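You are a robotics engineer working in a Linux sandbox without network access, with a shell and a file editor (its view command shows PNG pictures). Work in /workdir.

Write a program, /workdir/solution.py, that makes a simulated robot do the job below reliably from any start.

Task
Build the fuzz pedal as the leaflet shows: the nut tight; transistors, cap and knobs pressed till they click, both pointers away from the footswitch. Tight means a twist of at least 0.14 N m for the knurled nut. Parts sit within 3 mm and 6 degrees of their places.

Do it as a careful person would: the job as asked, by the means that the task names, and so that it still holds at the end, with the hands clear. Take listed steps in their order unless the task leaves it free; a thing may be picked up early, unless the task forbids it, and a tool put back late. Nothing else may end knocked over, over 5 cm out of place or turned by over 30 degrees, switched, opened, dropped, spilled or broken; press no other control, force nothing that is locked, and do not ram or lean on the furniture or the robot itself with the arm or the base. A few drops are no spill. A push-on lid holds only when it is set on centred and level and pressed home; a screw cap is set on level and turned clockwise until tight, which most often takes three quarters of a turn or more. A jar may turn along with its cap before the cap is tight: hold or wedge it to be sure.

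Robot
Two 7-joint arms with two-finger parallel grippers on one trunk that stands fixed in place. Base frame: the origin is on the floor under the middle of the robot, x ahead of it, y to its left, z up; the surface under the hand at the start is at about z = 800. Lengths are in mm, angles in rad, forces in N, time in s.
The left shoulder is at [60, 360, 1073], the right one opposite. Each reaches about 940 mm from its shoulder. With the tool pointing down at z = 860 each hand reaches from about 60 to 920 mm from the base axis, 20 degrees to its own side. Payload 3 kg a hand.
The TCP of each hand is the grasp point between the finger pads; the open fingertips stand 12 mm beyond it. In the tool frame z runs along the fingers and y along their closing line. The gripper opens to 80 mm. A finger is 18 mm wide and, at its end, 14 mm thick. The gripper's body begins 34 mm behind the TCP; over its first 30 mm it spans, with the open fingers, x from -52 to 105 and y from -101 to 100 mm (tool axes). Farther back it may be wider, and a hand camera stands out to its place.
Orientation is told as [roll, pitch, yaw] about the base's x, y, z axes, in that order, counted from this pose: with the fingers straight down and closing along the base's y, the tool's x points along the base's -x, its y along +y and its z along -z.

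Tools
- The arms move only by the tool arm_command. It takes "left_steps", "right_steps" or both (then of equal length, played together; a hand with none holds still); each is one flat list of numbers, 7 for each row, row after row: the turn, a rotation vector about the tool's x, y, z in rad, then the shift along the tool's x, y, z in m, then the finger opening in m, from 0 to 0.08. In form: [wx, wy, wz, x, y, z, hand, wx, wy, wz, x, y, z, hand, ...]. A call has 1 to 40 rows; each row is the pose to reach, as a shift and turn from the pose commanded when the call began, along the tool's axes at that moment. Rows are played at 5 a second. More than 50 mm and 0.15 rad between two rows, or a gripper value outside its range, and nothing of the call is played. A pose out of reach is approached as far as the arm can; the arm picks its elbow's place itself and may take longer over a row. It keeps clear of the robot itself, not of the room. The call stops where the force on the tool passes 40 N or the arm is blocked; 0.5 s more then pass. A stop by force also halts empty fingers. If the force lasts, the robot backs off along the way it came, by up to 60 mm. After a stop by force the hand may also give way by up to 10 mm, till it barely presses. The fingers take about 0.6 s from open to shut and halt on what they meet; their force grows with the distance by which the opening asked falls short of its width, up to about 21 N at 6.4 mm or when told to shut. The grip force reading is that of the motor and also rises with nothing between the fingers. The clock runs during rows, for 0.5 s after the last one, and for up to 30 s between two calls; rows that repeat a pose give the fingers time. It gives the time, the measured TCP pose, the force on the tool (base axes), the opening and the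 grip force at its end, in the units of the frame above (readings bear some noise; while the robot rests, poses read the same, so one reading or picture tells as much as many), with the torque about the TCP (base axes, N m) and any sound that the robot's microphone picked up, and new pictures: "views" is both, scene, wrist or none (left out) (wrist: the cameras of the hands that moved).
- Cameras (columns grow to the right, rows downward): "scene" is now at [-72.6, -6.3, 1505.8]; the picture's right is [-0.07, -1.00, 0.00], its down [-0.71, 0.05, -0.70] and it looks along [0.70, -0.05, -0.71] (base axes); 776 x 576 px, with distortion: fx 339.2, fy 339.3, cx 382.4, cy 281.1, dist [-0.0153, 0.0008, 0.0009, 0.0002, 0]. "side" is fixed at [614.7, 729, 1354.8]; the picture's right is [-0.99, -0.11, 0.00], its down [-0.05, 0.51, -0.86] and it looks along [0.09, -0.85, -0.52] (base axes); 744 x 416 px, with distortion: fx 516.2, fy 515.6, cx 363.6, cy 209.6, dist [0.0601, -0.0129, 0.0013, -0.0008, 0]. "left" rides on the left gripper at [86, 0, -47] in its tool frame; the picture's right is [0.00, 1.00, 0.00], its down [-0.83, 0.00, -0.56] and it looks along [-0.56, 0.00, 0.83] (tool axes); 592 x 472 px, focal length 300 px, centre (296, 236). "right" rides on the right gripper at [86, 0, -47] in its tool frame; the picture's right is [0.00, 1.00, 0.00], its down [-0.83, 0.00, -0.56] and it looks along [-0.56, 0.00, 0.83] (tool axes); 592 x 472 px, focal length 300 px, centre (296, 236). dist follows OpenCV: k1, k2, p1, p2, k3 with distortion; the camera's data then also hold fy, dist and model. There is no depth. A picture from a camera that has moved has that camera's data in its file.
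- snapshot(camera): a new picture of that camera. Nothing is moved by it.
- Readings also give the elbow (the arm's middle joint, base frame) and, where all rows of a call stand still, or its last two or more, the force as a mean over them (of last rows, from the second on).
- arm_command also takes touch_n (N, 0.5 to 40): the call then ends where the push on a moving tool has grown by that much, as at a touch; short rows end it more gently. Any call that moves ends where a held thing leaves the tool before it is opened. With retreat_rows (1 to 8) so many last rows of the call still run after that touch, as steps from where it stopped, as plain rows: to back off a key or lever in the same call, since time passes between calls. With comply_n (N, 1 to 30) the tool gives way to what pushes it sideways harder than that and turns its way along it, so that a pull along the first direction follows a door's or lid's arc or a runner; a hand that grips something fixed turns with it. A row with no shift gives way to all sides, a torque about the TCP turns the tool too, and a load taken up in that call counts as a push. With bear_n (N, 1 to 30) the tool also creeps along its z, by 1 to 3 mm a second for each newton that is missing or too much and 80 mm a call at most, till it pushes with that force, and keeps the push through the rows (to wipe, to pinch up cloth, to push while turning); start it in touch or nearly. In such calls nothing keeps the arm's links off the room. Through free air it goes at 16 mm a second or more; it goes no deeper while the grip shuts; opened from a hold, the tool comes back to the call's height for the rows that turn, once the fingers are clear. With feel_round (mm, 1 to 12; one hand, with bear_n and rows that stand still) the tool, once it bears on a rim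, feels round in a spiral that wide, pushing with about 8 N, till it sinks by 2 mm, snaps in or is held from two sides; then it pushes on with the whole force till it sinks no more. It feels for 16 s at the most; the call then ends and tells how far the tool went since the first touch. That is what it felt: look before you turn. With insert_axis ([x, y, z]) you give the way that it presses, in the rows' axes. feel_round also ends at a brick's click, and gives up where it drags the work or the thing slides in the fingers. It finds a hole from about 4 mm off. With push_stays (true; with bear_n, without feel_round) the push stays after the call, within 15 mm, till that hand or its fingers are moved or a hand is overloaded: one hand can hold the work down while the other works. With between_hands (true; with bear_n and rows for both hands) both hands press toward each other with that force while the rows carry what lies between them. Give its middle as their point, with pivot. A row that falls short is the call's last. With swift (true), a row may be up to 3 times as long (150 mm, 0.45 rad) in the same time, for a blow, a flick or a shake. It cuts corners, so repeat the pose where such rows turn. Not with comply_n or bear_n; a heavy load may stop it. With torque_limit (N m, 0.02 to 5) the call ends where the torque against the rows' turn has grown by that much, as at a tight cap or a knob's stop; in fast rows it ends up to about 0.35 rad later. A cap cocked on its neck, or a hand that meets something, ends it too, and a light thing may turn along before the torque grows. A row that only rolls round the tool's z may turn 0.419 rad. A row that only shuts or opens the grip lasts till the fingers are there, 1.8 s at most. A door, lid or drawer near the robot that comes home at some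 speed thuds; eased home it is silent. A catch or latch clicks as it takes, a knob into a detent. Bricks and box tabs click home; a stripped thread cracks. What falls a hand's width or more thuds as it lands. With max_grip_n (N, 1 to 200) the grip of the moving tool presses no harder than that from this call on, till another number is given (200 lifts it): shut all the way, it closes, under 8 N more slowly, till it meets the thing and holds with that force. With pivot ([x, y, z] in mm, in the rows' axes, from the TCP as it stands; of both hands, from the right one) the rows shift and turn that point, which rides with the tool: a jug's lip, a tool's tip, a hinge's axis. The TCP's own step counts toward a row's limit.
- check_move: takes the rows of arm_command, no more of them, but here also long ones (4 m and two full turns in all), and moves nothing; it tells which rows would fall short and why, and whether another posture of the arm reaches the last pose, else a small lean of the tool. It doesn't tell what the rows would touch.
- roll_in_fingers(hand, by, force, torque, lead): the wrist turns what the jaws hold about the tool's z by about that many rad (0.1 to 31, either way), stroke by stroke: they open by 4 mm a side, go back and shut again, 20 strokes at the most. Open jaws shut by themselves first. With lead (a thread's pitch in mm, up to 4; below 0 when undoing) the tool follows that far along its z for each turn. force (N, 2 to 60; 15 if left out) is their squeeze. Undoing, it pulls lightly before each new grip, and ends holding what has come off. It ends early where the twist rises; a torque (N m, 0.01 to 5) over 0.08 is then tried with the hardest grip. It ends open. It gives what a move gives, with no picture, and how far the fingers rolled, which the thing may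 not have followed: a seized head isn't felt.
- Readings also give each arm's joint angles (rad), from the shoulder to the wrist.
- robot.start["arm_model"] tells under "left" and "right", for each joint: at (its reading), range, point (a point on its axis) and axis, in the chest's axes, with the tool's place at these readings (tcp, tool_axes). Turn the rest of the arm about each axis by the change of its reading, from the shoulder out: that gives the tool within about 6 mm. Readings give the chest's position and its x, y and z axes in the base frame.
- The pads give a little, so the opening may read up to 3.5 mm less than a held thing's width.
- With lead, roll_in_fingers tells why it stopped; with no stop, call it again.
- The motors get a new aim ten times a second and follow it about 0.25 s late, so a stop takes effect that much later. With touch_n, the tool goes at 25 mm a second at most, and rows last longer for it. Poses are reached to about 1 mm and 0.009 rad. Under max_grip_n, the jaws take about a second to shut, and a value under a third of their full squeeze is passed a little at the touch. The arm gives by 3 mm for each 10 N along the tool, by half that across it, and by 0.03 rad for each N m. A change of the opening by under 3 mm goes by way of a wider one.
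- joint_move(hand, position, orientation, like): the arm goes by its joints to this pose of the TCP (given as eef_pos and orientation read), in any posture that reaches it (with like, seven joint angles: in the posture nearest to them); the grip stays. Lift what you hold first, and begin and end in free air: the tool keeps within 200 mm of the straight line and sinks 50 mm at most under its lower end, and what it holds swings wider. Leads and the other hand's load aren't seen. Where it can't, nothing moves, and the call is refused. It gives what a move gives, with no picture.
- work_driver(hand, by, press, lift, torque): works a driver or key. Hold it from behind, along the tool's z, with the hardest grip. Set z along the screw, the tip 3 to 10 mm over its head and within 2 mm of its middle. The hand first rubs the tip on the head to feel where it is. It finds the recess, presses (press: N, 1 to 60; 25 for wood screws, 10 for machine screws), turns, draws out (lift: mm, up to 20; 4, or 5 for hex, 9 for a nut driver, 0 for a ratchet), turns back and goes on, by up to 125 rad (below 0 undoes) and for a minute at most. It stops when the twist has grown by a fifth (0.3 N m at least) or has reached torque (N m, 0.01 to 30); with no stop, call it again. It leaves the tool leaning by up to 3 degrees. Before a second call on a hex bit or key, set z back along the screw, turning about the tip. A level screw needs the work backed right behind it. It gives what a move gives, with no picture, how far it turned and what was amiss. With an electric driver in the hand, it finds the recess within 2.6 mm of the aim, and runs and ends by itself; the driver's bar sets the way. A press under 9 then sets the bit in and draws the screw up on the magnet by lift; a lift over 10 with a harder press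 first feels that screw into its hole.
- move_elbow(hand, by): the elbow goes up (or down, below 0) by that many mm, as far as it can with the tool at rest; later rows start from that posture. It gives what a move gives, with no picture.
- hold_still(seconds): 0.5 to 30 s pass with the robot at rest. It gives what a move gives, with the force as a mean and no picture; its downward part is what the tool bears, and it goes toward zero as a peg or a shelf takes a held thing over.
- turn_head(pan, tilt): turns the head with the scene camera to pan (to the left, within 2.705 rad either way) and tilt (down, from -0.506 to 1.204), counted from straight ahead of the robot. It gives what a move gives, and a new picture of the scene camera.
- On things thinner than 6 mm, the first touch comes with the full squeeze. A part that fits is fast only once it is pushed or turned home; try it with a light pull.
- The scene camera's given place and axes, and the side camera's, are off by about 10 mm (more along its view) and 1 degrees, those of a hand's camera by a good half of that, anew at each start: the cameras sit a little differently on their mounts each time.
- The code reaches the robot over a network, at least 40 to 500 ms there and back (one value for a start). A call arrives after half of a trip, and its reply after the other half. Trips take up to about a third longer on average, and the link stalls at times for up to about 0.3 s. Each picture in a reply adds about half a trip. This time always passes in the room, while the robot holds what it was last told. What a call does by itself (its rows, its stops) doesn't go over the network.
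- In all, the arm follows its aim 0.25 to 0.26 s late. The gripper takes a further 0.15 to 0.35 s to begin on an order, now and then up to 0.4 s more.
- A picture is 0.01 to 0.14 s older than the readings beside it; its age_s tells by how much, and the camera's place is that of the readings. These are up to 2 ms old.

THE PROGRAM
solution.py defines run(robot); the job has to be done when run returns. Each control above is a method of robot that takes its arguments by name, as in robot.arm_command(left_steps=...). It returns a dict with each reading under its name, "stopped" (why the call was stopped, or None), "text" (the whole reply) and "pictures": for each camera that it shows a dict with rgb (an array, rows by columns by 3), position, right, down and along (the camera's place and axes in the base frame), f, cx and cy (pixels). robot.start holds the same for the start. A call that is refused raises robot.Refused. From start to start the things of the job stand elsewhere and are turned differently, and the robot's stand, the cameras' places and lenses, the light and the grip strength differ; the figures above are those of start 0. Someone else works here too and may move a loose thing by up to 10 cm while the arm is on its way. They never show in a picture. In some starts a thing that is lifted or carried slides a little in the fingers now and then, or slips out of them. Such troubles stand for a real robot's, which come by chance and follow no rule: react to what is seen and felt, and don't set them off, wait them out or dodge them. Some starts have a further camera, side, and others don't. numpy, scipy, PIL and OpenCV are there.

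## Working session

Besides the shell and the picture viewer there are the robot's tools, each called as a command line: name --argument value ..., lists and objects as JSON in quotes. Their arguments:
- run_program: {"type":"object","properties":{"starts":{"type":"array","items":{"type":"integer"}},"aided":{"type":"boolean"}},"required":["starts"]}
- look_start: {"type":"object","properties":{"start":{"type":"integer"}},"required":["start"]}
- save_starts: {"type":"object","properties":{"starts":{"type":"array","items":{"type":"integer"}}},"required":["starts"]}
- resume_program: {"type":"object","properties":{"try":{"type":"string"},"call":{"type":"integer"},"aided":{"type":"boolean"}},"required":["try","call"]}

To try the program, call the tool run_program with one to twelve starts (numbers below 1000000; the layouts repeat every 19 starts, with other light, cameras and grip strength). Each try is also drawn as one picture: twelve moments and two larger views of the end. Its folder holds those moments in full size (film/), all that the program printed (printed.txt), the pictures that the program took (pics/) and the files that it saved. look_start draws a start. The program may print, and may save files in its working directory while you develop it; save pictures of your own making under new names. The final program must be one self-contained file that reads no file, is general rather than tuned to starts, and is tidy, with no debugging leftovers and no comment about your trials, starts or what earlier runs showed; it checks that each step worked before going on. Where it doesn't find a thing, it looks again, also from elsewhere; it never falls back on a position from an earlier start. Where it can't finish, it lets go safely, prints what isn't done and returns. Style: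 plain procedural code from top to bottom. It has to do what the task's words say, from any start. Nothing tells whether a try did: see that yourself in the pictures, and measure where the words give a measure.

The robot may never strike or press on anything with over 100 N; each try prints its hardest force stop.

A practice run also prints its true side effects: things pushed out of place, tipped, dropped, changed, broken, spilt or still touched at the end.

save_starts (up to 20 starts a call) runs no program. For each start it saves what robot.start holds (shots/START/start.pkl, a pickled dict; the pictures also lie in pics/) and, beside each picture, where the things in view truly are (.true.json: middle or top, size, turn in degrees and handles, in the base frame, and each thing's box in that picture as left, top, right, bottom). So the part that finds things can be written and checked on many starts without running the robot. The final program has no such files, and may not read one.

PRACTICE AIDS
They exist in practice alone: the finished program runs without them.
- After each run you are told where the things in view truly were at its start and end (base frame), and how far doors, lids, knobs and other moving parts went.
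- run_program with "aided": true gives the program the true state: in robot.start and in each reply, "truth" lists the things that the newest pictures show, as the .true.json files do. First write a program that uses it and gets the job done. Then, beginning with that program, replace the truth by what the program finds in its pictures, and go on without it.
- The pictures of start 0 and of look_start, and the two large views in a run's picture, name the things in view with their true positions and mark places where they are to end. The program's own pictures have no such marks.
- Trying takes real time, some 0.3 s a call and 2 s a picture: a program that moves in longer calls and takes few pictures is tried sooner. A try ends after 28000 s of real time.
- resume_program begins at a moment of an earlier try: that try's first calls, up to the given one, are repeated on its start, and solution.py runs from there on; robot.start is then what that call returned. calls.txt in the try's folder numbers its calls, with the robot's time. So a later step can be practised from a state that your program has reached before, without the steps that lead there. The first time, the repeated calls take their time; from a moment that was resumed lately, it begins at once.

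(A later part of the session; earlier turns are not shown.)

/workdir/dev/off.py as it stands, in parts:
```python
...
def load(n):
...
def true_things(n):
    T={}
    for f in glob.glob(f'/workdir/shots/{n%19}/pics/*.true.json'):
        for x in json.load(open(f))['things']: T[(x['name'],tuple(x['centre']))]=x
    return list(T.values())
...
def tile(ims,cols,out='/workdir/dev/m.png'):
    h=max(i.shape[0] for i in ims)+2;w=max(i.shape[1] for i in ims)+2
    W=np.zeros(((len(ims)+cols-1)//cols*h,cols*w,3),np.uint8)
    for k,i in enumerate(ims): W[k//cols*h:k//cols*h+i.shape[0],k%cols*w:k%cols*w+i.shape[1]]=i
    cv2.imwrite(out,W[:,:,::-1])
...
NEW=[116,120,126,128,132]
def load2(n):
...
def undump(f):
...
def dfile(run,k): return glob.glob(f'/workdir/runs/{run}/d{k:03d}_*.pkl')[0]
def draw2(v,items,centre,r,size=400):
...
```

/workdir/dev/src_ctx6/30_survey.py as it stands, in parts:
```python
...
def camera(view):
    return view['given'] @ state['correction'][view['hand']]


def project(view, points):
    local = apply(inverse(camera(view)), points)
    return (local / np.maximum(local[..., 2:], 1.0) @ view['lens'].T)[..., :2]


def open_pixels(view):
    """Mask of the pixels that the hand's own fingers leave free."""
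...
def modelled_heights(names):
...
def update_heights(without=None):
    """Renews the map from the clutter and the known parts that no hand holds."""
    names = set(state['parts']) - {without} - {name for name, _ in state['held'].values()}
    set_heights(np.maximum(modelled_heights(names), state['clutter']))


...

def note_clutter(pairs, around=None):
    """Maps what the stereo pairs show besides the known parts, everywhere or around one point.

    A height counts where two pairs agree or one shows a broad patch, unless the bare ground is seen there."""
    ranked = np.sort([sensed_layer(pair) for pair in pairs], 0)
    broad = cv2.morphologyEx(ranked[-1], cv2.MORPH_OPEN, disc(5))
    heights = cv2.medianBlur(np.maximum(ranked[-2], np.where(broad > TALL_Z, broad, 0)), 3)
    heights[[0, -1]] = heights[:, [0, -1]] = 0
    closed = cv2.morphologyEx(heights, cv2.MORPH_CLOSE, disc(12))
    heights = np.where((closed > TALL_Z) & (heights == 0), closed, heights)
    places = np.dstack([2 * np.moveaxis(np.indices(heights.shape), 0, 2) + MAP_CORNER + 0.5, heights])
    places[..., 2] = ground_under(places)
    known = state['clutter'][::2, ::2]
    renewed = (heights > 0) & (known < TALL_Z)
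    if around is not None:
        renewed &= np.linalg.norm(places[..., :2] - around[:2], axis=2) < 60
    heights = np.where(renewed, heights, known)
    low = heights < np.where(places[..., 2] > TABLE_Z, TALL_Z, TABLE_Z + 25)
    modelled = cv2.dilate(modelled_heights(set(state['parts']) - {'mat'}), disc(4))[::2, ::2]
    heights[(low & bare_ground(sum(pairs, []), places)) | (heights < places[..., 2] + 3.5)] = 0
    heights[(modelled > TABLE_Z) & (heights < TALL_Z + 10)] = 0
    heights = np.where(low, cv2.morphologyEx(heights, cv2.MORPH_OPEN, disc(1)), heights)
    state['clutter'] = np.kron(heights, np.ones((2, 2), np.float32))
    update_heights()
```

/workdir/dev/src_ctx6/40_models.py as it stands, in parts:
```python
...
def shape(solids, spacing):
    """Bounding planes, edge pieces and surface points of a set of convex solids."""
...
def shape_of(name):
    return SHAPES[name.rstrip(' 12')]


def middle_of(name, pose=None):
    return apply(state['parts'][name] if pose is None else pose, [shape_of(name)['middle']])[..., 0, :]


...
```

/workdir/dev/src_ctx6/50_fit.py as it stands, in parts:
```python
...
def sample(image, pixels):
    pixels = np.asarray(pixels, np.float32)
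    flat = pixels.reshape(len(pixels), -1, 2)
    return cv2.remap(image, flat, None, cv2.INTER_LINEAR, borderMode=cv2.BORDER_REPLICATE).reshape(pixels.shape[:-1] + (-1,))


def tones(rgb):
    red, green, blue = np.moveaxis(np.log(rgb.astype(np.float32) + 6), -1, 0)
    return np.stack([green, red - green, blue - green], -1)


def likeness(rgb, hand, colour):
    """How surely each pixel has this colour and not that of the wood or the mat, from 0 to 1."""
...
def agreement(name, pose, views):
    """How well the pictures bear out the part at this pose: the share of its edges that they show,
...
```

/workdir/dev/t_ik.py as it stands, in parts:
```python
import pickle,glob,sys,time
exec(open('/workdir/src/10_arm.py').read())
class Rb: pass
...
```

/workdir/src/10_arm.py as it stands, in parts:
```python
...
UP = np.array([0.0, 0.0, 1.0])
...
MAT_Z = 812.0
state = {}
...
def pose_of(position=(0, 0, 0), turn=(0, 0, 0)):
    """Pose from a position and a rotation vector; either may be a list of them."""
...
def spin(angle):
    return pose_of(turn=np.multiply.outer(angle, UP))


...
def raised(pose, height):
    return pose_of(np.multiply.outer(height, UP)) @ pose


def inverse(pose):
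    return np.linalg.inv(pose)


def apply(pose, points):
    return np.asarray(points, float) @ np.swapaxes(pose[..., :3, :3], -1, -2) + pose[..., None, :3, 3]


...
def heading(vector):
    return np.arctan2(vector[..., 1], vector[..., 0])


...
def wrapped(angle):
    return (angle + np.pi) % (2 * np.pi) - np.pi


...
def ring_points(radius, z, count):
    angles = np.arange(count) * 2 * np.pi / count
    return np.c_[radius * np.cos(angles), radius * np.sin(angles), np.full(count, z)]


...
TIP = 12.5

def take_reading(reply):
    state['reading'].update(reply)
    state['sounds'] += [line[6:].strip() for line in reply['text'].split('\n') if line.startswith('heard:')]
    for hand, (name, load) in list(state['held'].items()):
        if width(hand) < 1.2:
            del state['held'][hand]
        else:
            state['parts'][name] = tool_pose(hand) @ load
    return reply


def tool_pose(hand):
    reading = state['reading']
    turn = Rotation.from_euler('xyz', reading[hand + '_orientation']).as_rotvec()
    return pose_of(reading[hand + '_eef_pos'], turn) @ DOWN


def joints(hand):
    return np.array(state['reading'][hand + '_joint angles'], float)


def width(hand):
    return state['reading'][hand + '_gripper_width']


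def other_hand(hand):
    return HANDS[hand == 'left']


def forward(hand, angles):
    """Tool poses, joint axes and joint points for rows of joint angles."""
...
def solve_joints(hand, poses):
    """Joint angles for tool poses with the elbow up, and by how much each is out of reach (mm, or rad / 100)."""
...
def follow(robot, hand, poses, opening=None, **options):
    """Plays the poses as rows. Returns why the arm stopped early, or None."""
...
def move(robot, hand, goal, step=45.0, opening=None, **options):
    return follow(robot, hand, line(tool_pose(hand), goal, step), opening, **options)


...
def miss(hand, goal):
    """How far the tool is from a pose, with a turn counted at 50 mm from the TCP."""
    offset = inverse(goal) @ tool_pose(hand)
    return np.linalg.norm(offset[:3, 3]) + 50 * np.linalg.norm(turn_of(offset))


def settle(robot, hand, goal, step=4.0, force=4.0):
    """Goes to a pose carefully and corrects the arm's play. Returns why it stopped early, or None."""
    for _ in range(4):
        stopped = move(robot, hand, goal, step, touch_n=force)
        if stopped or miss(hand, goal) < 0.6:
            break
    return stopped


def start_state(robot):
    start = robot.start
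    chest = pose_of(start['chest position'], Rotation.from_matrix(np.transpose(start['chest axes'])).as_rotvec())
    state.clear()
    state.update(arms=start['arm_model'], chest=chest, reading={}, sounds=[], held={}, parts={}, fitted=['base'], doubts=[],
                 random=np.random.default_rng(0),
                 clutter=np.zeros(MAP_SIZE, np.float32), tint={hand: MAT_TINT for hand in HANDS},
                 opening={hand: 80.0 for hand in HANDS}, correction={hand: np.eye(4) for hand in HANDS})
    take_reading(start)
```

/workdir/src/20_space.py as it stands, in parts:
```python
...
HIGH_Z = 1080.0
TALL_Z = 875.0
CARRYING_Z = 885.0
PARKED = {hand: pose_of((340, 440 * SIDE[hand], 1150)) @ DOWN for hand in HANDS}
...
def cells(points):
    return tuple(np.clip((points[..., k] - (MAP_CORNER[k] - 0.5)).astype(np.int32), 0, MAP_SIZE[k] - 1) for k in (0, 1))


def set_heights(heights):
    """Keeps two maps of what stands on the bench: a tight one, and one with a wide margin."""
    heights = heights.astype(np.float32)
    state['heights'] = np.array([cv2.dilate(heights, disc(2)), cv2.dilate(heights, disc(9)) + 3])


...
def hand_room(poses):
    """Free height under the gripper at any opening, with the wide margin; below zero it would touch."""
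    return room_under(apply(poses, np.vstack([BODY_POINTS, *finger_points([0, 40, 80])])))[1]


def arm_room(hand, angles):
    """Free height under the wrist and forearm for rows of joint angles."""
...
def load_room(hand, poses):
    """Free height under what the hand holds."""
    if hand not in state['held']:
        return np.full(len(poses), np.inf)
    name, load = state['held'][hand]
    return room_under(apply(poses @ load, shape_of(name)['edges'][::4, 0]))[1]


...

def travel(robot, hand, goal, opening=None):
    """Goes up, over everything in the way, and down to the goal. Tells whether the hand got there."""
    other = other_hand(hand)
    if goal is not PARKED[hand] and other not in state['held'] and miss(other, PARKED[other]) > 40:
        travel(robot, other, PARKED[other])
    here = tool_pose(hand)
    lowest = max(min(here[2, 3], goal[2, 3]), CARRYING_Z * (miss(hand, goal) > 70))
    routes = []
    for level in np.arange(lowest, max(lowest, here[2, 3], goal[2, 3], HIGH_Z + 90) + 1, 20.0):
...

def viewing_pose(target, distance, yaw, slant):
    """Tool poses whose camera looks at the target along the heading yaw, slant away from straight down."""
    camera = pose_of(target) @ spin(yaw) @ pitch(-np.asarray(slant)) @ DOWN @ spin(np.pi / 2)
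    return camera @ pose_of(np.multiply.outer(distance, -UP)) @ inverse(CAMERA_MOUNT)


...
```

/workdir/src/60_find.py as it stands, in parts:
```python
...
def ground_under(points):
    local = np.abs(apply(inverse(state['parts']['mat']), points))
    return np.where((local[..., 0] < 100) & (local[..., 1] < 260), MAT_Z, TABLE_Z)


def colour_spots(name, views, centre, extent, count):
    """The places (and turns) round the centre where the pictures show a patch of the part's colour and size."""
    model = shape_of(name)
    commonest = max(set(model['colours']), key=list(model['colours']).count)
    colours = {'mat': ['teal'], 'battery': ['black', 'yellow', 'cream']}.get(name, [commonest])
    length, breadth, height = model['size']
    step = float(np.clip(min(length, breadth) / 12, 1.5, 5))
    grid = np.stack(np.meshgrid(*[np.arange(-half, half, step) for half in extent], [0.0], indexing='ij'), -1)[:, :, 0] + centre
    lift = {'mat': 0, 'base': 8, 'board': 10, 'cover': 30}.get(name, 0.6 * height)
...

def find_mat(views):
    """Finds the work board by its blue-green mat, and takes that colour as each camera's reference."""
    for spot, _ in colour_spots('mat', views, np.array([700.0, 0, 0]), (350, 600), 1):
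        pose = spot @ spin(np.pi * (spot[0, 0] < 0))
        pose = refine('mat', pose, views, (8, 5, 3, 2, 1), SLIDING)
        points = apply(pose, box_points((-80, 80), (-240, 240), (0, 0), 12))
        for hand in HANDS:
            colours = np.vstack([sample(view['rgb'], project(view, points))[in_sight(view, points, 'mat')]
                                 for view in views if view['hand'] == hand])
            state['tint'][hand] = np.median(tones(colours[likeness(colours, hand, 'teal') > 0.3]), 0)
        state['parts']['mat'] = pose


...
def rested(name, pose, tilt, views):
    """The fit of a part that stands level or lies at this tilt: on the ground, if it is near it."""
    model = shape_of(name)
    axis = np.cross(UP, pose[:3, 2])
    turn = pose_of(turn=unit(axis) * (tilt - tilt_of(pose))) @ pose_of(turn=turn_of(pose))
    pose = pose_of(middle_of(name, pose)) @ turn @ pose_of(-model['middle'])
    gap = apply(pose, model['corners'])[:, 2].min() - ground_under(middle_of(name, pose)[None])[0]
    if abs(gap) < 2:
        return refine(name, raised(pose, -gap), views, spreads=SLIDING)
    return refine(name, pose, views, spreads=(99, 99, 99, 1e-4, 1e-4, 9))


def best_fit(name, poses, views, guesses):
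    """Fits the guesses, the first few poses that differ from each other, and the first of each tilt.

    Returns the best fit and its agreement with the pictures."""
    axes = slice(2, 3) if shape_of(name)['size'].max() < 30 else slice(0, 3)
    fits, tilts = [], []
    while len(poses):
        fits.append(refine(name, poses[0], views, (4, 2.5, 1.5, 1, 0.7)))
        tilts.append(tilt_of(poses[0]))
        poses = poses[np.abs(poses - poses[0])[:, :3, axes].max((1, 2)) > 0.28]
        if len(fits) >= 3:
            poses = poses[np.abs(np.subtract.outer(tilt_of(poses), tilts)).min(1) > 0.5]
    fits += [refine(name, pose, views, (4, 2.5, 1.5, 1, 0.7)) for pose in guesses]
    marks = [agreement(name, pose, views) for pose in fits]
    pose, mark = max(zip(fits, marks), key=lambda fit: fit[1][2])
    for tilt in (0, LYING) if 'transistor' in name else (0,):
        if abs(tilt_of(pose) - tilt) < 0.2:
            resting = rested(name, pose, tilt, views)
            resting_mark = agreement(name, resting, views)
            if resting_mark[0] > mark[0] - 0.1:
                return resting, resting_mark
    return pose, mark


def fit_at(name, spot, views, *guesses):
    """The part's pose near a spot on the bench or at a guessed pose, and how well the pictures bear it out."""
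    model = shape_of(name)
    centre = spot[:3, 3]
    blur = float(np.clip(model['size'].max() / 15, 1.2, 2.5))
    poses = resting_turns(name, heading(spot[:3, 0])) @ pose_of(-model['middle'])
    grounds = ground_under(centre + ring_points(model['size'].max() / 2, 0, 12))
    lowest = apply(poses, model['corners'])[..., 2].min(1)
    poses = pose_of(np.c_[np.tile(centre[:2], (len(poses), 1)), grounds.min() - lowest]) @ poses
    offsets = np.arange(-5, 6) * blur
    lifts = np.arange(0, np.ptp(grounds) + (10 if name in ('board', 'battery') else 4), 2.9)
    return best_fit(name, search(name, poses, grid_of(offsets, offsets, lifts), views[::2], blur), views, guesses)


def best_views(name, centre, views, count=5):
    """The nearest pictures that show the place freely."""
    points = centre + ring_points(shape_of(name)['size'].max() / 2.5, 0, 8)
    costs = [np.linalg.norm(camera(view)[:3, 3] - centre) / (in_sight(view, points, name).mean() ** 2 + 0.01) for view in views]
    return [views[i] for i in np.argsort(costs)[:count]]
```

```bash
cd /workdir; grep "spot trans\|survey" runs/033_start11/log.txt | sed 's/np.float64//g; s/  */ /g; s/transistor/T/' | cut -c1-90 | head -60; cat dev/t_plan.py | head -30; ls dev/cache | tr '\n' ' '
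```

```text
101 spot T 1 [778. 241. 810.] 51 [ 0.36 0.81 140.3 ]
101 spot T 1 [ 802. -310. 805.] 95 [0.46 0.31 6.94]
101 spot T 1 [775. 300. 807.] 20 [ 0.54 0.71 160.55]
101 spot T 1 [ 694. -330. 805.] 12 [ 0.18 0.91 110.55]
101 spot T 1 [ 524. -330. 802.] 36 [ 0.48 0.88 201.36]
101 spot T 1 [ 802. -175. 807.] 88 [ 0.64 0.24 47.57]
101 spot T 1 [ 753. -312. 812.] 141 [ 0.4 0.39 10.09]
101 spot T 1 [ 802. -215. 807.] 89 [ 0.61 0.21 32.18]
101 spot T 2 [778. 241. 810.] 51 [ 0.36 0.81 140.3 ]
101 spot T 2 [ 802. -310. 805.] 95 [0.46 0.31 6.94]
101 spot T 2 [ 694. -330. 805.] 12 [ 0.18 0.91 110.55]
101 spot T 2 [ 524. -330. 802.] 36 [ 0.48 0.88 201.36]
101 spot T 2 [ 802. -175. 807.] 88 [ 0.64 0.24 47.57]
101 spot T 2 [ 753. -312. 812.] 141 [ 0.4 0.39 10.09]
101 spot T 2 [ 802. -215. 807.] 89 [ 0.61 0.21 32.18]
101 spot T 2 [ 759. -350. 811.] 167 [0.45 0.32 8.15]
101 dump 1 survey real 281
318 spot T 1 [775. 242. 805.] 20 [ 0.46 0.75 143.66]
318 spot T 1 [ 808. -311. 804.] 80 [ 0.54 0.3 32.29]
318 spot T 1 [830. 106. 810.] 68 [ 0.57 0.29 38.82]
318 spot T 1 [ 802. -215. 805.] 95 [ 0.49 0.24 -2.03]
318 spot T 1 [ 758. -353. 809.] 158 [0.47 0.29 5.39]
318 spot T 1 [495. -92. 808.] 0 [ 0.79 0.53 193.02]
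318 spot T 2 [775. 242. 805.] 20 [ 0.46 0.75 143.66]
318 spot T 2 [ 808. -311. 804.] 80 [ 0.54 0.3 32.29]
318 spot T 2 [830. 106. 810.] 68 [ 0.57 0.29 38.82]
318 spot T 2 [ 802. -215. 805.] 95 [ 0.49 0.24 -2.03]
318 spot T 2 [ 758. -353. 809.] 158 [0.47 0.29 5.39]
318 spot T 2 [ 692. -333. 806.] 24 [ 0.2 0.86 91.34]
318 spot T 2 [ 802. -175. 807.] 88 [ 0.62 0.22 36.83]
318 spot T 2 [ 480. -380. 806.] 34 [ 0.28 0.72 41.38]
318 dump 11 survey real 692
551 spot T 2 [ 802. -310. 806.] 81 [ 0.49 0.33 24.1 ]
551 spot T 2 [775. 243. 805.] 24 [ 0.43 0.76 141.59]
551 spot T 2 [ 802. -215. 806.] 86 [ 0.52 0.25 11.75]
551 spot T 2 [ 807. -351. 805.] 95 [ 0.59 0.19 13.77]
551 spot T 2 [830. 106. 809.] 69 [ 0.56 0.3 39.2 ]
551 spot T 2 [ 808. -175. 805.] 82 [ 0.56 0.3 39.36]
551 spot T 2 [ 522. -333. 806.] 30 [ 0.47 0.87 192.38]
551 spot T 2 [780. 289. 807.] 39 [ 0.44 0.89 138.92]
551 dump 20 survey real 1062
657 spot T 2 [776. 244. 811.] 58 [ 0.39 0.83 148.6 ]
657 spot T 2 [ 809. -311. 805.] 95 [ 0.53 0.36 47.84]
657 spot T 2 [ 802. -215. 806.] 81 [ 0.57 0.28 36.93]
657 spot T 2 [ 808. -175. 805.] 82 [ 0.57 0.32 48. ]
657 spot T 2 [ 802. -351. 805.] 82 [ 0.64 0.24 39.96]
657 spot T 2 [830. 106. 810.] 67 [ 0.53 0.28 22.84]
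657 spot T 2 [ 700. -334. 804.] 49 [ 0.33 0.92 131.06]
657 spot T 2 [779. 290. 808.] 29 [ 0.41 0.85 162.1 ]
657 dump 22 survey real 1294
760 spot T 2 [ 808. -311. 805.] 95 [ 0.54 0.33 44.01]
760 spot T 2 [775. 244. 806.] 40 [ 0.39 0.8 134.43]
760 spot T 2 [ 802. -350. 805.] 80 [ 0.65 0.26 46.44]
760 spot T 2 [ 802. -215. 805.] 82 [ 0.58 0.27 38.69]
760 spot T 2 [830. 106. 809.] 66 [ 0.56 0.32 45.84]
760 spot T 2 [ 808. -175. 805.] 83 [ 0.6 0.32 58.52]
760 spot T 2 [ 700. -334. 805.] 14 [ 0.3 0.89 127.56]
760 spot T 2 [780. 291. 806.] 32 [ 0.44 0.87 176.07]
760 dump 24 survey real 1495
886 spot T 2 [775. 244. 806.] 40 [ 0.44 0.81 143.2 ]
exec(open('/workdir/dev/off.py').read())
log=lambda *a:None
for n in [int(a) for a in sys.argv[1:]]:
    d=load2(n) if n in NEW else load(n); c=f'/workdir/dev/cache/sv{n}.pkl'; t0=time.time()
    if not os.path.exists(c):
        state['parts']={}; find_mat(sum(d['high'],[])); pairs=d['high']+d['low']; views=sum(pairs,[])
        for name in SEARCH_ORDER: find(name,views)
        note_clutter(pairs); pickle.dump((state['parts'],state['tint'],state['clutter']),open(c,'wb'))
    state['parts'],state['tint'],state['clutter']=pickle.load(open(c,'rb')); update_heights()
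    T=true_things(n); out=f'{n}(L{n%19}) {time.time()-t0:.0f}s'
    for name in SEATS:
        if name not in state['parts']: out+=f' | {name} MISSING'; continue
        e=min(np.linalg.norm(middle_of(name)-t['centre']) for t in T if KIND.get(t['name'],'#') in name)
        t0=time.time(); p=plan_grasp(name); dt=time.time()-t0; P=state['parts'][name]
        out+=f" | {name[:3]}{'(err %.0f)'%e if e>3 else ''}"+(f" t{np.degrees(tilt_of(P)):.0f}" if tilt_of(P)>.1 else '')
        out+=(f" {p['use']} {p['hand'][0]} c{p['cost']:.1f} w{p['span']:.0f} l{np.degrees(lean_of(P@p['grasp'])):.0f}" if p else ' NONE')+(f' {dt:.0f}s' if dt>3 else '')
        state['parts'][name]=seat_of(name); state['fitted'].append(name)
    print(out,flush=True)
cal100.pkl cal101.pkl cal102.pkl cal105.pkl cal107.pkl cal109.pkl cal110.pkl cal111.pkl cal113.pkl cal3.pkl cal95.pkl cal97.pkl cal99.pkl close.pkl colours.pkl mat116.pkl mat120.pkl mat126.pkl mat128.pkl mat132.pkl sv100.pkl sv101.pkl sv102.pkl sv107.pkl sv109.pkl sv110.pkl sv111.pkl sv113.pkl sv128.pkl sv132.pkl sv3.pkl sv95.pkl sv97.pkl sv99.pkl 
```

```bash
cd /workdir; cat > dev/t_x.py <<'E'
exec(open('/workdir/dev/off.py').read())
d=undump(dfile('033_start11',1)); ims=[]
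for n in ('transistor 1','transistor 2'): state['parts'].pop(n,None)
for c in ([495,-92,808.],[759,21,808.]):
    c=np.array(c)
    for v in best_views('transistor',c,d['views'],7):
        ims.append(draw2(v,[],c,22,140)); rgb=sample(v['rgb'],project(v,c+ring_points(1.5,3,6)))
        print(v['hand'],(tones(rgb)-state['tint'][v['hand']]).mean(0).round(2),likeness(rgb,v['hand'],'steel').mean().round(2),int(np.linalg.norm(camera(v)[:3,3]-c)))
tile(ims,7)
print([(s[:2,3].round().tolist(),round(float(b),2)) for s,b in colour_spots('transistor 1',d['views'],apply(state['parts']['mat'], [(50, 0, 0)])[0], (220, 420), 25)])
E
OMP_NUM_THREADS=1 python3 dev/t_x.py
```

```text
right [ 0.53  0.31 -0.19] 0.65 236
right [ 0.41  0.33 -0.23] 0.54 260
right [ 0.35  0.35 -0.23] 0.4 315
right [ 0.19  0.35 -0.21] 0.51 320
right [ 0.59  0.25 -0.1 ] 0.96 397
right [ 0.56  0.27 -0.13] 0.96 397
right [ 0.73  0.25 -0.11] 0.96 411
left [ 0.65  0.29 -0.14] 0.88 259
left [ 0.5   0.32 -0.2 ] 0.57 280
left [-0.05  0.39 -0.28] 0.27 301
left [ 0.17  0.34 -0.24] 0.47 309
left [ 0.4   0.33 -0.23] 0.44 316
right [ 0.14  0.44 -0.32] 0.06 338
left [ 0.44  0.35 -0.25] 0.34 346
[([776.0, 241.0], 0.47), ([776.0, 296.0], 0.42), ([700.0, -328.0], 0.39), ([758.0, -310.0], 0.36), ([527.0, -328.0], 0.36), ([805.0, -310.0], 0.36), ([758.0, -349.0], 0.35), ([493.0, -89.0], 0.34), ([763.0, 17.0], 0.34), ([814.0, 241.0], 0.33), ([638.0, -328.0], 0.3), ([797.0, 241.0], 0.29), ([613.0, -328.0], 0.29), ([806.0, -215.0], 0.29), ([785.0, -461.0], 0.29), ([542.0, -328.0], 0.29), ([571.0, -328.0], 0.29), ([775.0, 272.0], 0.29), ([685.0, -328.0], 0.29), ([598.0, -328.0], 0.29), ([806.0, -176.0], 0.28), ([776.0, 256.0], 0.27), ([670.0, -326.0], 0.27), ([755.0, -214.0], 0.27), ([653.0, -328.0], 0.27)]
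```

View /workdir/dev/m.png

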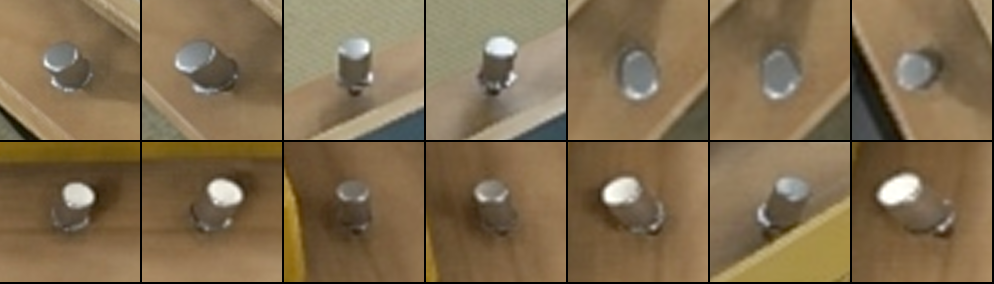

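```bash
cd /workdir; grep -l "left the tool" runs/*/log.txt runs/*/printed.txt 2>/dev/null; for r in 028_start0 030_start0 031_start0 032_start0; do echo == $r; W=140 dev/L $r | grep -B3 -A2 "left the\|held thing" | head -14; done; grep -h "locate trans" runs/0{28,29,30,31,32}*/log.txt | sed 's/np.float64//g; s/  */ /g' | cut -c1-150
```

```text
runs/030_start0/log.txt
runs/032_start0/log.txt
runs/033_start0/log.txt
== 028_start0
== 030_start0
642 down None 0.56
645 grip right 4.2 3.9 4.2
647 meeting [554.27 -27.46 990.26 -0. -0. 0. ] 0.1 0.0
658 travel right stopped in row 26 (right hand): the held thing left the tool; the commanded pose is now the measured one 1.7 [554. -39. 994
671 offered [[0.02, -0.44, 0.9], [6.57, 4.43, 6.54]] [ 2.900e-01 3.000e-02 -7.453e+01]
690 locate transistor 1 [572.4 -87.4 875.7] tilt 91 yaw 34.6 [ 0.23 0. -142.78] off [ 0.2 -0.1 3.4] TRUE [603.0, -171.0, 818.0] y-69 t95
== 031_start0
== 032_start0
172 down None 1.04
175 grip right 48.2 47.1 19.7
177 seating board [-3.43] 0.0
181 travel right stopped in row 6 (right hand): the held thing left the tool; the commanded pose is now the 0.3 [648. -0. 854.] [-0.09 0.89 
191 locate board [ 659.9 -101.5 892.2] tilt 0 yaw 0.5 [ 0.25 0.05 -1067.82] off [ 0.7 -0.7 -3.9] TRUE [653.0, -43.0, 839.0] y-96 t19
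191 plan board None
229 locate transistor 1 [ 556. -246. 820.] tilt 0 yaw 93.7 [ 0.81 0.84 226.5 ] off [ 0.1 0.3 -0. ] TRUE [556.0, -246.0, 820.0] y81 t0
324 locate transistor 1 [570.1 -87.8 816.6] tilt 90 yaw 71.6 [ 0.65 0.81 191.47] off [ 4.1 -2.6 -2.2] TRUE [570.0, -88.0, 818.0] y-12 t95
478 locate transistor 1 [558.6 -89.5 816.4] tilt 96 yaw -50.3 [ 0.67 0.85 193.56] off [-4.9 -3.8 -2.9] TRUE [559.0, -90.0, 818.0] y106 t95
620 locate transistor 1 [573. -86.9 816.4] tilt 94 yaw 36.1 [ 0.5 0.68 108.43] off [ 7.8 -0.7 -2.9] TRUE [575.0, -86.0, 818.0] y45 t95
690 locate transistor 1 [572.4 -87.4 875.7] tilt 91 yaw 34.6 [ 0.23 0. -142.78] off [ 0.2 -0.1 3.4] TRUE [603.0, -171.0, 818.0] y-69 t95
790 locate transistor 1 [ 603. -170.6 817.1] tilt 94 yaw 115.8 [ 0.71 0.85 216.17] off [0.1 0.5 0.1] TRUE [603.0, -171.0, 818.0] y-69 t95
856 locate transistor 1 [568.2 -85.6 816.7] tilt 90 yaw 71.9 [ 0.69 0.85 213. ] off [ 0.4 0.4 -1.1] TRUE [568.0, -86.0, 817.0] y-93 t94
975 locate transistor 1 [630.9 12.9 839.6] tilt 0 yaw 168.3 [ 0.44 0.76 114.98] off [ 0.3 -0.4 -0.3] TRUE [631.0, 14.0, 828.0] y-1 t0
1010 locate transistor 1 [630.9 13.6 840. ] tilt 0 yaw 153.0 [ 0.39 0.89 134.13] off [-0. 0.7 0.4] TRUE [631.0, 14.0, 828.0] y-1 t0
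1123 locate transistor 1 [636.7 -48.9 817.8] tilt 0 yaw -143.0 [ 0.48 0.72 114.64] off [-0.2 -0.7 -0.3] TRUE [631.0, 14.0, 828.0] y-1 t0grep: /workdir/runs/028_start0/log.txt: No such file or directory
grep: runs/028*/log.txt: No such file or directory
grep: runs/029*/log.txt: No such file or directory
```

```bash
cd /workdir; cat > dev/t_x.py <<'E'
exec(open('/workdir/dev/off.py').read())
np.set_printoptions(suppress=True,precision=2,linewidth=220)
def prof(tag,cl,mat):
    x0,y0=mat[:2,3]; r0,c0=cells(np.array([x0,y0,0]))
    side=cl[r0-100:r0+60,:c0-262]
    p=side.max(1).reshape(16,10).max(1); true=np.clip(800+2*(np.arange(16)*10-100+10+96),800,1066)
    near=[int(np.flatnonzero(cl[r0+dx-5:r0+dx+5,:c0-200].max(0)>860).max()-c0) if (cl[r0+dx-5:r0+dx+5,:c0-200]>860).any() else 0 for dx in (-50,-10,30)]
    print(tag,np.where(p>0,p-true,-999).astype(int),near, 'left max',int(cl[:r0+300,c0+262:].max()))
for f in sorted(glob.glob('dev/cache/sv*.pkl')):
    parts,tint,cl=pickle.load(open(f,'rb')); prof(f[10:-4],cl,parts['mat'])
for run in ('033_start11','033_start0'):
    d=undump(dfile(run,1)); prof(run[4:],state['clutter'],state['parts']['mat'])
E
OMP_NUM_THREADS=1 python3 dev/t_x.py
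```

```text
sv100 [  1  -2  -6   8  -3  -8 -10 -14 -12 -17 -21 -24 -27 -29 -18 -15] [-273, -277, -273] left max 851
sv101 [  0  -1  -4  -6  -4  -8 -11 -13 -15 -16 -24 -26 -24 -25 -24 -24] [-271, -273, -273] left max 849
sv102 [   0   -4   -5    4   -6   -9  -12  -18  -23  -43 -999 -999 -999 -999 -252 -236] [-274, -270, 0] left max 851
sv107 [  0   1   0  12  -1  -5 -10 -10 -12 -20 -24 -29 -30 -32 -32 -32] [-272, -272, -274] left max 852
sv109 [  1   0  -3  12  -3  -7 -11 -13 -10 -17 -22 -25 -21 -25 -13 -13] [-270, -272, -276] left max 851
sv110 [  5   3   1  12  -1  -4  -7  -7 -12 -14 -18 -22 -24 -22  -8  -8] [-270, -272, -274] left max 849
sv111 [  2   0   5   6   0  -6  -8 -10 -11 -18 -22 -19 -27 -27 -27 -27] [-274, -276, -274] left max 852
sv113 [ -2  -2  -5   9  -5  -9 -12 -15 -12 -21 -24 -29 -24 -25 -21 -21] [-269, -267, -273] left max 852
sv128 [ -3  -4 -10   8  -5 -10 -16 -19 -13 -21 -24 -29 -32 -27 -15 -10] [-274, -274, -278] left max 852
sv132 [  0  -2  15   8  -4  -7 -12 -15 -10 -18 -23 -27 -33 -32 -31 -31] [-270, -272, -270] left max 854
sv3 [  3   2  -3   0  -2  -3  -7  -6  -9 -15 -16 -21 -21 -24  -9  -3] [-273, -271, -275] left max 851
sv95 [  0  -4  -8 -13  -4  -8 -11 -12 -19 -22 -25 -29 -29 -29 -29 -29] [-274, -272, -274] left max 855
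sv97 [  3   0  -2  -7  -3  -7 -10 -16 -11 -19 -21 -30 -43 -44 -44 -44] [-271, -271, -277] left max 849
sv99 [  3   3  -2  12  -4  -4  -8  -8 -11 -17 -22 -21 -32 -28 -21 -21] [-272, -270, -270] left max 851
start11 [ -2 -11 -17 -19 -10  -9 -13 -15 -16 -20 -29 -44 -64 -36 -36 -36] [-278, -278, -278] left max 850
start0 [  5  -3 -11 -18  -3  -5  -6  -9 -12 -17 -25 -25 -26 -29 -29 -29] [-273, -273, -273] left max 849
```

```bash
cd /workdir; cat > dev/t_x.py <<'E'
exec(open('/workdir/dev/off.py').read())
np.set_printoptions(suppress=True,precision=2,linewidth=220)
for run in ('033_start0','033_start11'):
  seen=set()
  for f in sorted(glob.glob(f'runs/{run}/d*held*')):
    d=pickle.load(gzip.open(f,'rb')); s=d['state']; (h,(n,load)),=s['held'].items()
    if n in seen: continue
    seen.add(n); print(run[4:],n,h,'tip in part',apply(inverse(load),[[0,0,TIP]])[0],'tool z',inverse(load)[:3,2],'x',inverse(load)[:3,0])
E
OMP_NUM_THREADS=1 python3 dev/t_x.py; grep -h "assembly shift" runs/033_start11/log.txt | awk '{printf "%s/%s ",$4,$5}'; grep roll runs/033_start11/log.txt | sed 's/  */ /g' | cut -c1-190 | tail -7
```

```text
start0 board right tip in part [-0.27  0.   -3.43] tool z [ 0. -0. -1.] x [ 1. -0.  0.]
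start0 transistor 1 right tip in part [-2.68 -0.5   8.99] tool z [-0.3  -0.06 -0.95] x [-0.94 -0.17  0.3 ]
start0 transistor 2 left tip in part [-2.69 -4.95  6.86] tool z [ 0.01  0.01 -1.  ] x [0.48 0.88 0.02]
start0 battery right tip in part [0.35 0.74 3.01] tool z [ 0.    0.03 -1.  ] x [0.   1.   0.03]
start11 board right tip in part [-0.26  0.   -3.16] tool z [-0.  0. -1.] x [ 1. -0. -0.]
start11 transistor 1 right tip in part [-0.25 -0.05  7.7 ] tool z [-0.01 -0.   -1.  ] x [-0.98 -0.19  0.01]
start11 transistor 2 left tip in part [1.67 1.89 7.4 ] tool z [ 0.    0.01 -1.  ] x [0.66 0.75 0.01]
start11 battery left tip in part [ 0.35 -0.15  7.03] tool z [-0.   -0.15 -0.99] x [ 0.    0.99 -0.15]
start11 cover left tip in part [ 0.71 -0.   15.3 ] tool z [-0.  0. -1.] x [ 1. -0. -0.]
start11 nut right tip in part [ 0.23 -0.1   1.88] tool z [ 0. -0. -1.] x [ 0.91 -0.41  0.  ]
start11 cap right tip in part [-0.67  0.2   1.62] tool z [-0.01  0.   -1.  ] x [-0.96  0.28  0.01]
start11 cream knob left tip in part [ 0.   -0.    5.02] tool z [ 0.01 -0.01 -1.  ] x [-0.5   0.87 -0.01]
start11 blue knob left tip in part [-4.56 -3.14  4.22] tool z [ 0.02  0.01 -1.  ] x [0.82 0.57 0.02]
0.15/0.64 0.19/0.58 0.45/0.6 0.32/0.62 0.32/0.68 0.24/0.62 0.98/0.74 0.74/0.73 1.02/0.67 1.27/0.66 1.15/0.68 1.46/0.69 1.2/0.84 1.09/0.83 0.18/0.81 0.17/0.78 0.81/0.77 0.65/0.77 1387 roll 4.2 {'bear_n': 4, 'torque_limit': 0.08} None [555.3 -51. 867.9] 0.623 [-0.01, 0.01, -0.03] [-1.1, -0.4, 2.6] 21.2
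1391 roll -3.93 {} None [554.3 -50.5 867.1] -3.068 [0.01, -0.01, 0.0] [-0.4, -0.3, 0.2] 32.0
1403 roll 4.2 {'bear_n': 4, 'torque_limit': 0.08} None [554.8 -50.5 867.6] 0.62 [0.08, -0.03, -0.05] [-4.3, -1.4, 4.5] 20.6
1407 roll -3.93 {} None [554.7 -50.4 866.5] -3.065 [0.01, -0.08, 0.0] [0.5, 0.7, 0.1] 31.4
1418 roll 4.2 {'bear_n': 4, 'torque_limit': 0.08} stopped in row 21 TORQUE [554.9 -51. 867.9] 0.56 [0.06, 0.01, -0.04] [-0.9, 0.2, 0.8] 21.2
1422 roll -3.87 {} None [555.4 -51.5 868.4] -3.065 [-0.03, 0.02, 0.01] [0.7, 1.1, -0.5] 32.1
1434 roll 1.2 {'bear_n': 4, 'torque_limit': 0.185} stopped in row 12 TORQUE [555.3 -50.7 868.5] -2.918 [-0.01, 0.02, -0.1] [0.2, 0.4, 0.7] 20.4
```

```bash
cd /workdir; rm -rf dev/src_ctx7; cp -r src dev/src_ctx7; python3 - <<'E'
import re
def sub(f,a,b):
    s=open(f).read(); assert s.count(a)==1,(f,a[:50],s.count(a)); open(f,'w').write(s.replace(a,b))
def between(f,a,b,new):
    s=open(f).read(); i=s.index(a); j=s.index(b,i) if b else len(s); open(f,'w').write(s[:i]+new+s[j:])
f='src/10_arm.py'
between(f,'def take_reading','def tool_pose','''def take_reading(reply):
    """Keeps the readings, counts the clicks, and follows what the hands hold."""
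    state['reading'].update(reply)
    state['clicks'] += sum(line.count('snap') for line in reply['text'].split('\\n') if line.startswith('heard:'))
    for line in reply['text'].split('\\n'): line.startswith('heard:') and log('  ', line)  #DBG
    for hand, (name, load) in list(state['held'].items()):
        state['parts'][name] = tool_pose(hand) @ load
        if width(hand) < 1.2 or 'left the tool' in (reply['stopped'] or ''):
            log('  DROP', name, middle_of(name).round(), round(width(hand), 1))  #DBG
            del state['held'][hand]
            lose(name)
    return reply


def lose(name):
    state['last seen'][name] = middle_of(name)
    del state['parts'][name]


''')
between(f,'def settle','def start_state','''def approach(robot, hand, goal, gaps, way=-UP, point=(0, 0, 0), force=4.0):
    """Comes up to a pose along one way, halting at these gaps to correct the arm's play at one point of the tool.

    Returns why it stopped early, or None."""
    stopped = move(robot, hand, pose_of(-gaps[0] * way) @ goal, 5, touch_n=force)
    for gap in gaps[1:]:
        shift = apply(goal, [point])[0] - gap * way - apply(tool_pose(hand), [point])[0]
        stopped = stopped or move(robot, hand, pose_of(shift) @ tool_pose(hand), min(1 + abs(gap), 4), touch_n=force)
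    return stopped


''')
sub(f,"reading={}, sounds=[], held={}, parts={}, fitted=['base'], doubts=[],\n                 random=np.random.default_rng(0),\n","reading={}, clicks=0, random=np.random.default_rng(0),\n                 parts={}, held={}, fitted=['base'], fastened=[], doubts=[],\n")
sub(f,"    take_reading(start)\n","    state['last seen'] = {}\n    take_reading(start)\n")

f='src/20_space.py'
between(f,'def travel','def viewing_pose','''def raise_elbow(robot, hand):
    """Brings the arm back to the posture with the elbow up, on which all checks of its room rest."""
    postures = np.array([joints(hand), solve_joints(hand, tool_pose(hand)[None])[0][0]])
    elbow, wanted = forward(hand, postures)[2][:, 3]
    if np.linalg.norm(wanted - elbow) > 60 and wanted[2] > elbow[2] + 5:
        before = tool_pose(hand), joints(hand), state['reading']['time_s']  #DBG
        take_reading(robot.move_elbow(hand=hand, by=float(wanted[2] - elbow[2])))
        log('   elbow', hand, (wanted - elbow).round(), (wanted - forward(hand, joints(hand)[None])[2][0, 3]).round(), round(miss(hand, before[0]), 1), round(state['reading']['time_s'] - before[2], 1), before[1][:3], joints(hand)[:3])  #DBG


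def travel(robot, hand, goal, opening=None):
    """Goes up, over everything in the way, and down to the goal. Tells whether the hand got there with all it held."""
    other, holding = other_hand(hand), hand in state['held']
    if goal is not PARKED[hand] and other not in state['held'] and miss(other, PARKED[other]) > 40:
        travel(robot, other, PARKED[other])
    here = tool_pose(hand)
    lowest = max(min(here[2, 3], goal[2, 3]), CARRYING_Z * (miss(hand, goal) > 70))
    routes = []
    for level in np.arange(lowest, max(lowest, here[2, 3], goal[2, 3], HIGH_Z + 90) + 1, 20.0):
        ends = np.array([raised(pose, max(level - pose[2, 3], 0)) for pose in (here, goal)])
        angles = solve_joints(hand, ends)[0]
        angles[0, 6] = joints(hand)[6] + wrapped(angles[0, 6] - joints(hand)[6])
        between = np.linspace(angles[0], angles[1], int(np.abs(angles[1] - angles[0]).sum() / 0.04) + 2)
        poses = forward(hand, between)[0]
        room = np.min([hand_room(poses) - 15, load_room(hand, poses) - 15, arm_room(hand, between)])
        routes.append((room, ends, poses))
        if room > 0:
            break
    _, (first, last), poses = max(routes, key=lambda route: route[0])
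    rows = [first]
    for pose, after in zip(poses[1:-1], list(poses[2:-1]) + [last]):
        if len(line(rows[-1], after)) > 1:
            rows += line(rows[-1], pose)
    rows += line(rows[-1], last)
    stopped = first[2, 3] > here[2, 3] + 1 and move(robot, hand, first)
    stopped = stopped or follow(robot, hand, line(tool_pose(hand), first)[:-1] + rows[1:] + [last], opening)
    if not stopped:
        raise_elbow(robot, hand)
    for _ in range(2):
        if not stopped and miss(hand, goal) > 3:
            stopped = move(robot, hand, goal, 30)
    if stopped or miss(hand, goal) > 3: log('  travel', hand, stopped, round(miss(hand, goal), 1), goal[:3, 3].round(), tool_pose(hand)[:3, 3].round(), joints(hand).round(2), solve_joints(hand, goal[None])[0][0].round(2))  #DBG
    return miss(hand, goal) < 4 and holding == (hand in state['held'])


''')

f='src/30_survey.py'
sub(f,"""    set_heights(np.maximum(modelled_heights(names), state['clutter']))
""","""    state['support'] = modelled_heights(names)
    set_heights(np.maximum(state['support'], state['clutter']))
""")
sub(f,'''def note_clutter(pairs''','''def complete_tall_things(heights):
    """Tall things beside the mat show only in part: they are taken to go on outward, and to rise further behind."""
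    middle = cells(middle_of('mat'))[1] // 2
    for side in (heights[:, middle + 131:], heights[:, middle - 131::-1]):
        side[:] = np.maximum(side, np.maximum.accumulate(np.where(side > TALL_Z, side, 0), 1))
        rising = cv2.dilate(np.uint8(side > TALL_Z + 65), np.ones((40, 1), np.uint8), anchor=(0, 39))
        side[rising > 0] = np.maximum(side[rising > 0], HIGH_Z - 10)


def note_clutter(pairs''')
sub(f,"""    places = np.dstack([2 * np""","""    if around is None:
        complete_tall_things(heights)
    places = np.dstack([2 * np""")
sub(f,"renewed = (heights > 0) & (known < TALL_Z)","renewed = (heights > 0) & ((known < TALL_Z) | (heights > known))")

f='src/60_find.py'
between(f,'def colour_spots','def find_mat','''def colour_spots(name, views, centre, extent, count, taken=()):
    """The places (and turns) round the centre where the pictures show a lone patch of the part's colour and size,
    outside the parts that are named as taken."""
    model = shape_of(name)
    commonest = max(sorted(set(model['colours'])), key=list(model['colours']).count)
    colours = {'mat': ['teal'], 'battery': ['black', 'yellow', 'cream']}.get(name, [commonest])
    length, breadth, height = model['size']
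    step = float(np.clip(min(length, breadth) / 12, 1.5, 5))
    grid = np.stack(np.meshgrid(*[np.arange(-half, half, step) for half in extent], [0.0], indexing='ij'), -1)[:, :, 0] + centre
    lift = {'mat': 0, 'base': 8, 'board': 10, 'cover': 30}.get(name, 0.6 * height)
    grid[..., 2] = MAT_Z if name == 'mat' else ndimage.median_filter(state['support'][cells(grid)], int(16 / step)) + lift
    total, seen = np.zeros((2,) + grid.shape[:2], np.float32)
    for view in views:
        pixels = project(view, grid)
        free = (sample(open_pixels(view), pixels)[..., 0] > 250) * (250 / np.linalg.norm(grid - camera(view)[:3, 3], axis=2)) ** 3
        total += free * np.max([likeness(sample(view['rgb'], pixels), view['hand'], colour) for colour in colours], 0)
        seen += free
    yaws = np.arange(0, np.pi, np.pi / 24) if max(length, breadth) > 30 else np.zeros(1)
    half = int((np.hypot(length, breadth) / 2 + 10) / step)
    offsets = np.stack(np.meshgrid(*[np.arange(-half, half + 1) * step] * 2, [0.0], indexing='ij'), -1)[:, :, 0]
    scores = []
    for yaw in yaws:
        local = np.abs(apply(spin(-yaw), offsets))
        if len(yaws) > 1:
            outside, sectors = np.maximum(local[..., 0] - length / 2, local[..., 1] - breadth / 2), [True]
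        else:
            outside = np.linalg.norm(local, axis=2) - breadth / 2
            sectors = [np.cos(heading(offsets) - angle) ** 2 > 0.75 for angle in np.arange(6) * np.pi / 6]
        inside, rings = outside < 0, [(outside > 3) & (outside < 10) & sector for sector in sectors]
        scores.append(np.min([cv2.filter2D(total / (seen + 0.3), -1, np.float32(inside / inside.sum() - ring / ring.sum()))
                              for ring in rings], 0))
    best = np.max(scores, 0) * (state['clutter'][cells(grid)] < TALL_Z)
    for other in taken:
        local = np.abs(apply(inverse(state['parts'][other]), grid) - shape_of(other)['middle'])[..., :2]
        best[(local < shape_of(other)['size'][:2] / 2 + 2).all(2)] = 0
    spots = []
    while len(spots) < count and best.max() > 0.06:
        at = np.unravel_index(np.argmax(best), best.shape)
        spots.append(pose_of(grid[at]) @ spin(yaws[np.argmax(np.array(scores)[:, at[0], at[1]])]))
        best[np.linalg.norm(grid - grid[at], axis=2) < max(0.8 * breadth, 14)] = 0
    return spots


''')
sub(f,"for spot, _ in colour_spots('mat'","for spot in colour_spots('mat'")
sub(f,"""    grounds = ground_under(centre + ring_points(model['size'].max() / 2, 0, 12))
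""","""    grounds = np.sort(state['support'][cells(centre + ring_points(model['size'].max() / 2, 0, 12))])[:-2]
""")
sub(f,"""    gap = apply(pose, model['corners'])[:, 2].min() - ground_under(middle_of(name, pose)[None])[0]
""","""    gap = apply(pose, model['corners'])[:, 2].min() - state['support'][cells(middle_of(name, pose))]
""")
sub(f,"""    marks = [agreement(name, pose, views) for pose in fits]
    pose, mark = max(zip(fits, marks), key=lambda fit: fit[1][2])
""","""    marks = [(0, 0, -np.inf) if sunk(name, pose) else agreement(name, pose, views) for pose in fits]
    pose, mark = max(zip(fits, marks), key=lambda fit: fit[1][2])
""")
sub(f,"def best_fit(",'''def sunk(name, pose):
    """Whether the part would lie mostly within what is known to be under it."""
    skin = apply(pose, shape_of(name)['skin'][:, 0])
    return np.median(state['support'][cells(skin)]) > skin[:, 2].mean()


def best_fit(''')
E
cat > dev/t_x.py <<'E'
exec(open('/workdir/dev/off.py').read())
log=lambda *a:None
def ranks(tag,views,T):
    out=tag
    for n in ('transistor 1','transistor 2'): state['parts'].pop(n,None)
    update_heights()
    S=colour_spots('transistor 1',views,apply(state['parts']['mat'], [(50, 0, 0)])[0], (220, 420), 25,set(state['parts'])-{'mat'})
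    for t in T:
        r=[i for i,s in enumerate(S) if np.linalg.norm(s[:2,3]-t[:2])<9]; out+=f' rank {r}'
    F=[]
    for s in S[:8]:
        p,m=fit_at('transistor 1',s,best_views('transistor 1',s[:3,3],views)); ok=min(np.linalg.norm(middle_of('transistor 1',p)-t) for t in T)<4
        if ok or m[0]>.42: F.append(('T' if ok else 'f')+'%.2f/%.2f/%d'%m)
    print(out,len(S),' '.join(F),flush=True)
d=undump(dfile('033_start11',1)); ranks('11',d['views'],np.array([[495,-92,808.],[759,21,808.]]))
for n in (95,97,3,99,100,101,102,107,109,110,111,113,128,132):
    d=load2(n) if n in NEW else load(n)
    state['parts'],state['tint'],state['clutter']=pickle.load(open(f'/workdir/dev/cache/sv{n}.pkl','rb'))
    ranks(str(n),sum(d['high']+d['low'],[]),np.array([t['centre'] for t in true_things(n) if 'transistor' in t['name']],float))
E
OMP_NUM_THREADS=1 timeout 550 python3 dev/t_x.py
```

```text
11 rank [5] rank [4] 25 f0.58/0.65/150 f0.49/0.25/1 f0.48/0.89/205 T0.76/0.39/140 T0.79/0.46/171 f0.44/0.44/42
95 rank [0] rank [1] 25 T0.84/0.88/314 T0.66/0.60/144 f0.50/0.72/152 f0.55/0.91/228 f0.49/0.74/156 f0.54/0.25/15 f0.56/0.26/27
97 rank [1] rank [0] 25 T0.87/0.91/323 T0.69/0.61/185 f0.47/0.73/144 f0.52/0.85/193 f0.48/0.72/141 f0.51/0.45/65 f0.56/0.25/25
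3 rank [0] rank [1] 25 T0.83/0.90/295 T0.73/0.59/178 f0.47/0.74/148 f0.45/0.87/188 f0.50/0.77/173 f0.46/0.50/71 f0.57/0.42/80
99 rank [1] rank [0] 25 T0.83/0.89/325 T0.76/0.60/189 f0.48/0.72/141 f0.49/0.89/198 f0.48/0.73/140 f0.58/0.36/64 f0.44/0.35/9
100 rank [1] rank [0] 25 T0.81/0.59/210 T0.81/0.53/196 f0.50/0.72/155 f0.54/0.36/50 f0.51/0.77/179 f0.42/0.86/182 f0.43/0.36/12
101 rank [0] rank [1] 25 T0.82/0.89/294 T0.81/0.74/240 f0.52/0.93/217 f0.48/0.82/184 f0.45/0.43/41 f0.58/0.21/15
102 rank [0] rank [1] 25 T0.72/0.93/270 T0.73/0.89/259 f0.51/0.74/158 f0.45/0.79/162 f0.43/0.54/56
107 rank [0] rank [9] 25 T0.79/0.66/217 f0.50/0.88/202 f0.44/0.80/154 f0.52/0.73/157 f0.53/0.45/78 f0.56/0.23/15
109 rank [0] rank [1] 25 T0.76/0.58/197 T0.80/0.57/198 f0.55/0.95/209 f0.43/0.76/150 f0.53/0.40/61 f0.51/0.37/43
110 rank [0] rank [1] 25 T0.85/0.87/309 T0.86/0.87/321 f0.45/0.79/148 f0.54/0.87/218 f0.53/0.44/74 f0.46/0.80/126 f0.50/0.80/184
111 rank [1] rank [0] 25 T0.83/0.87/294 T0.76/0.55/183 f0.44/0.93/193 f0.51/0.75/165 f0.46/0.83/177 f0.56/0.35/56 f0.49/0.43/48
113 rank [0] rank [1] 25 T0.90/0.91/338 T0.82/0.87/309 f0.58/0.35/61 f0.53/0.91/220 f0.54/0.72/160 f0.50/0.40/50
128 rank [0] rank [1] 25 T0.82/0.53/207 T0.78/0.50/172 f0.53/0.86/197 f0.44/0.85/179 f0.63/0.37/90 f0.61/0.30/54 f0.57/0.22/18
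132 rank [0] rank [1] 25 T0.76/0.87/293 T0.71/0.88/269 f0.53/0.92/214 f0.49/0.28/7 f0.51/0.25/5 f0.53/0.32/35 f0.52/0.33/33
```

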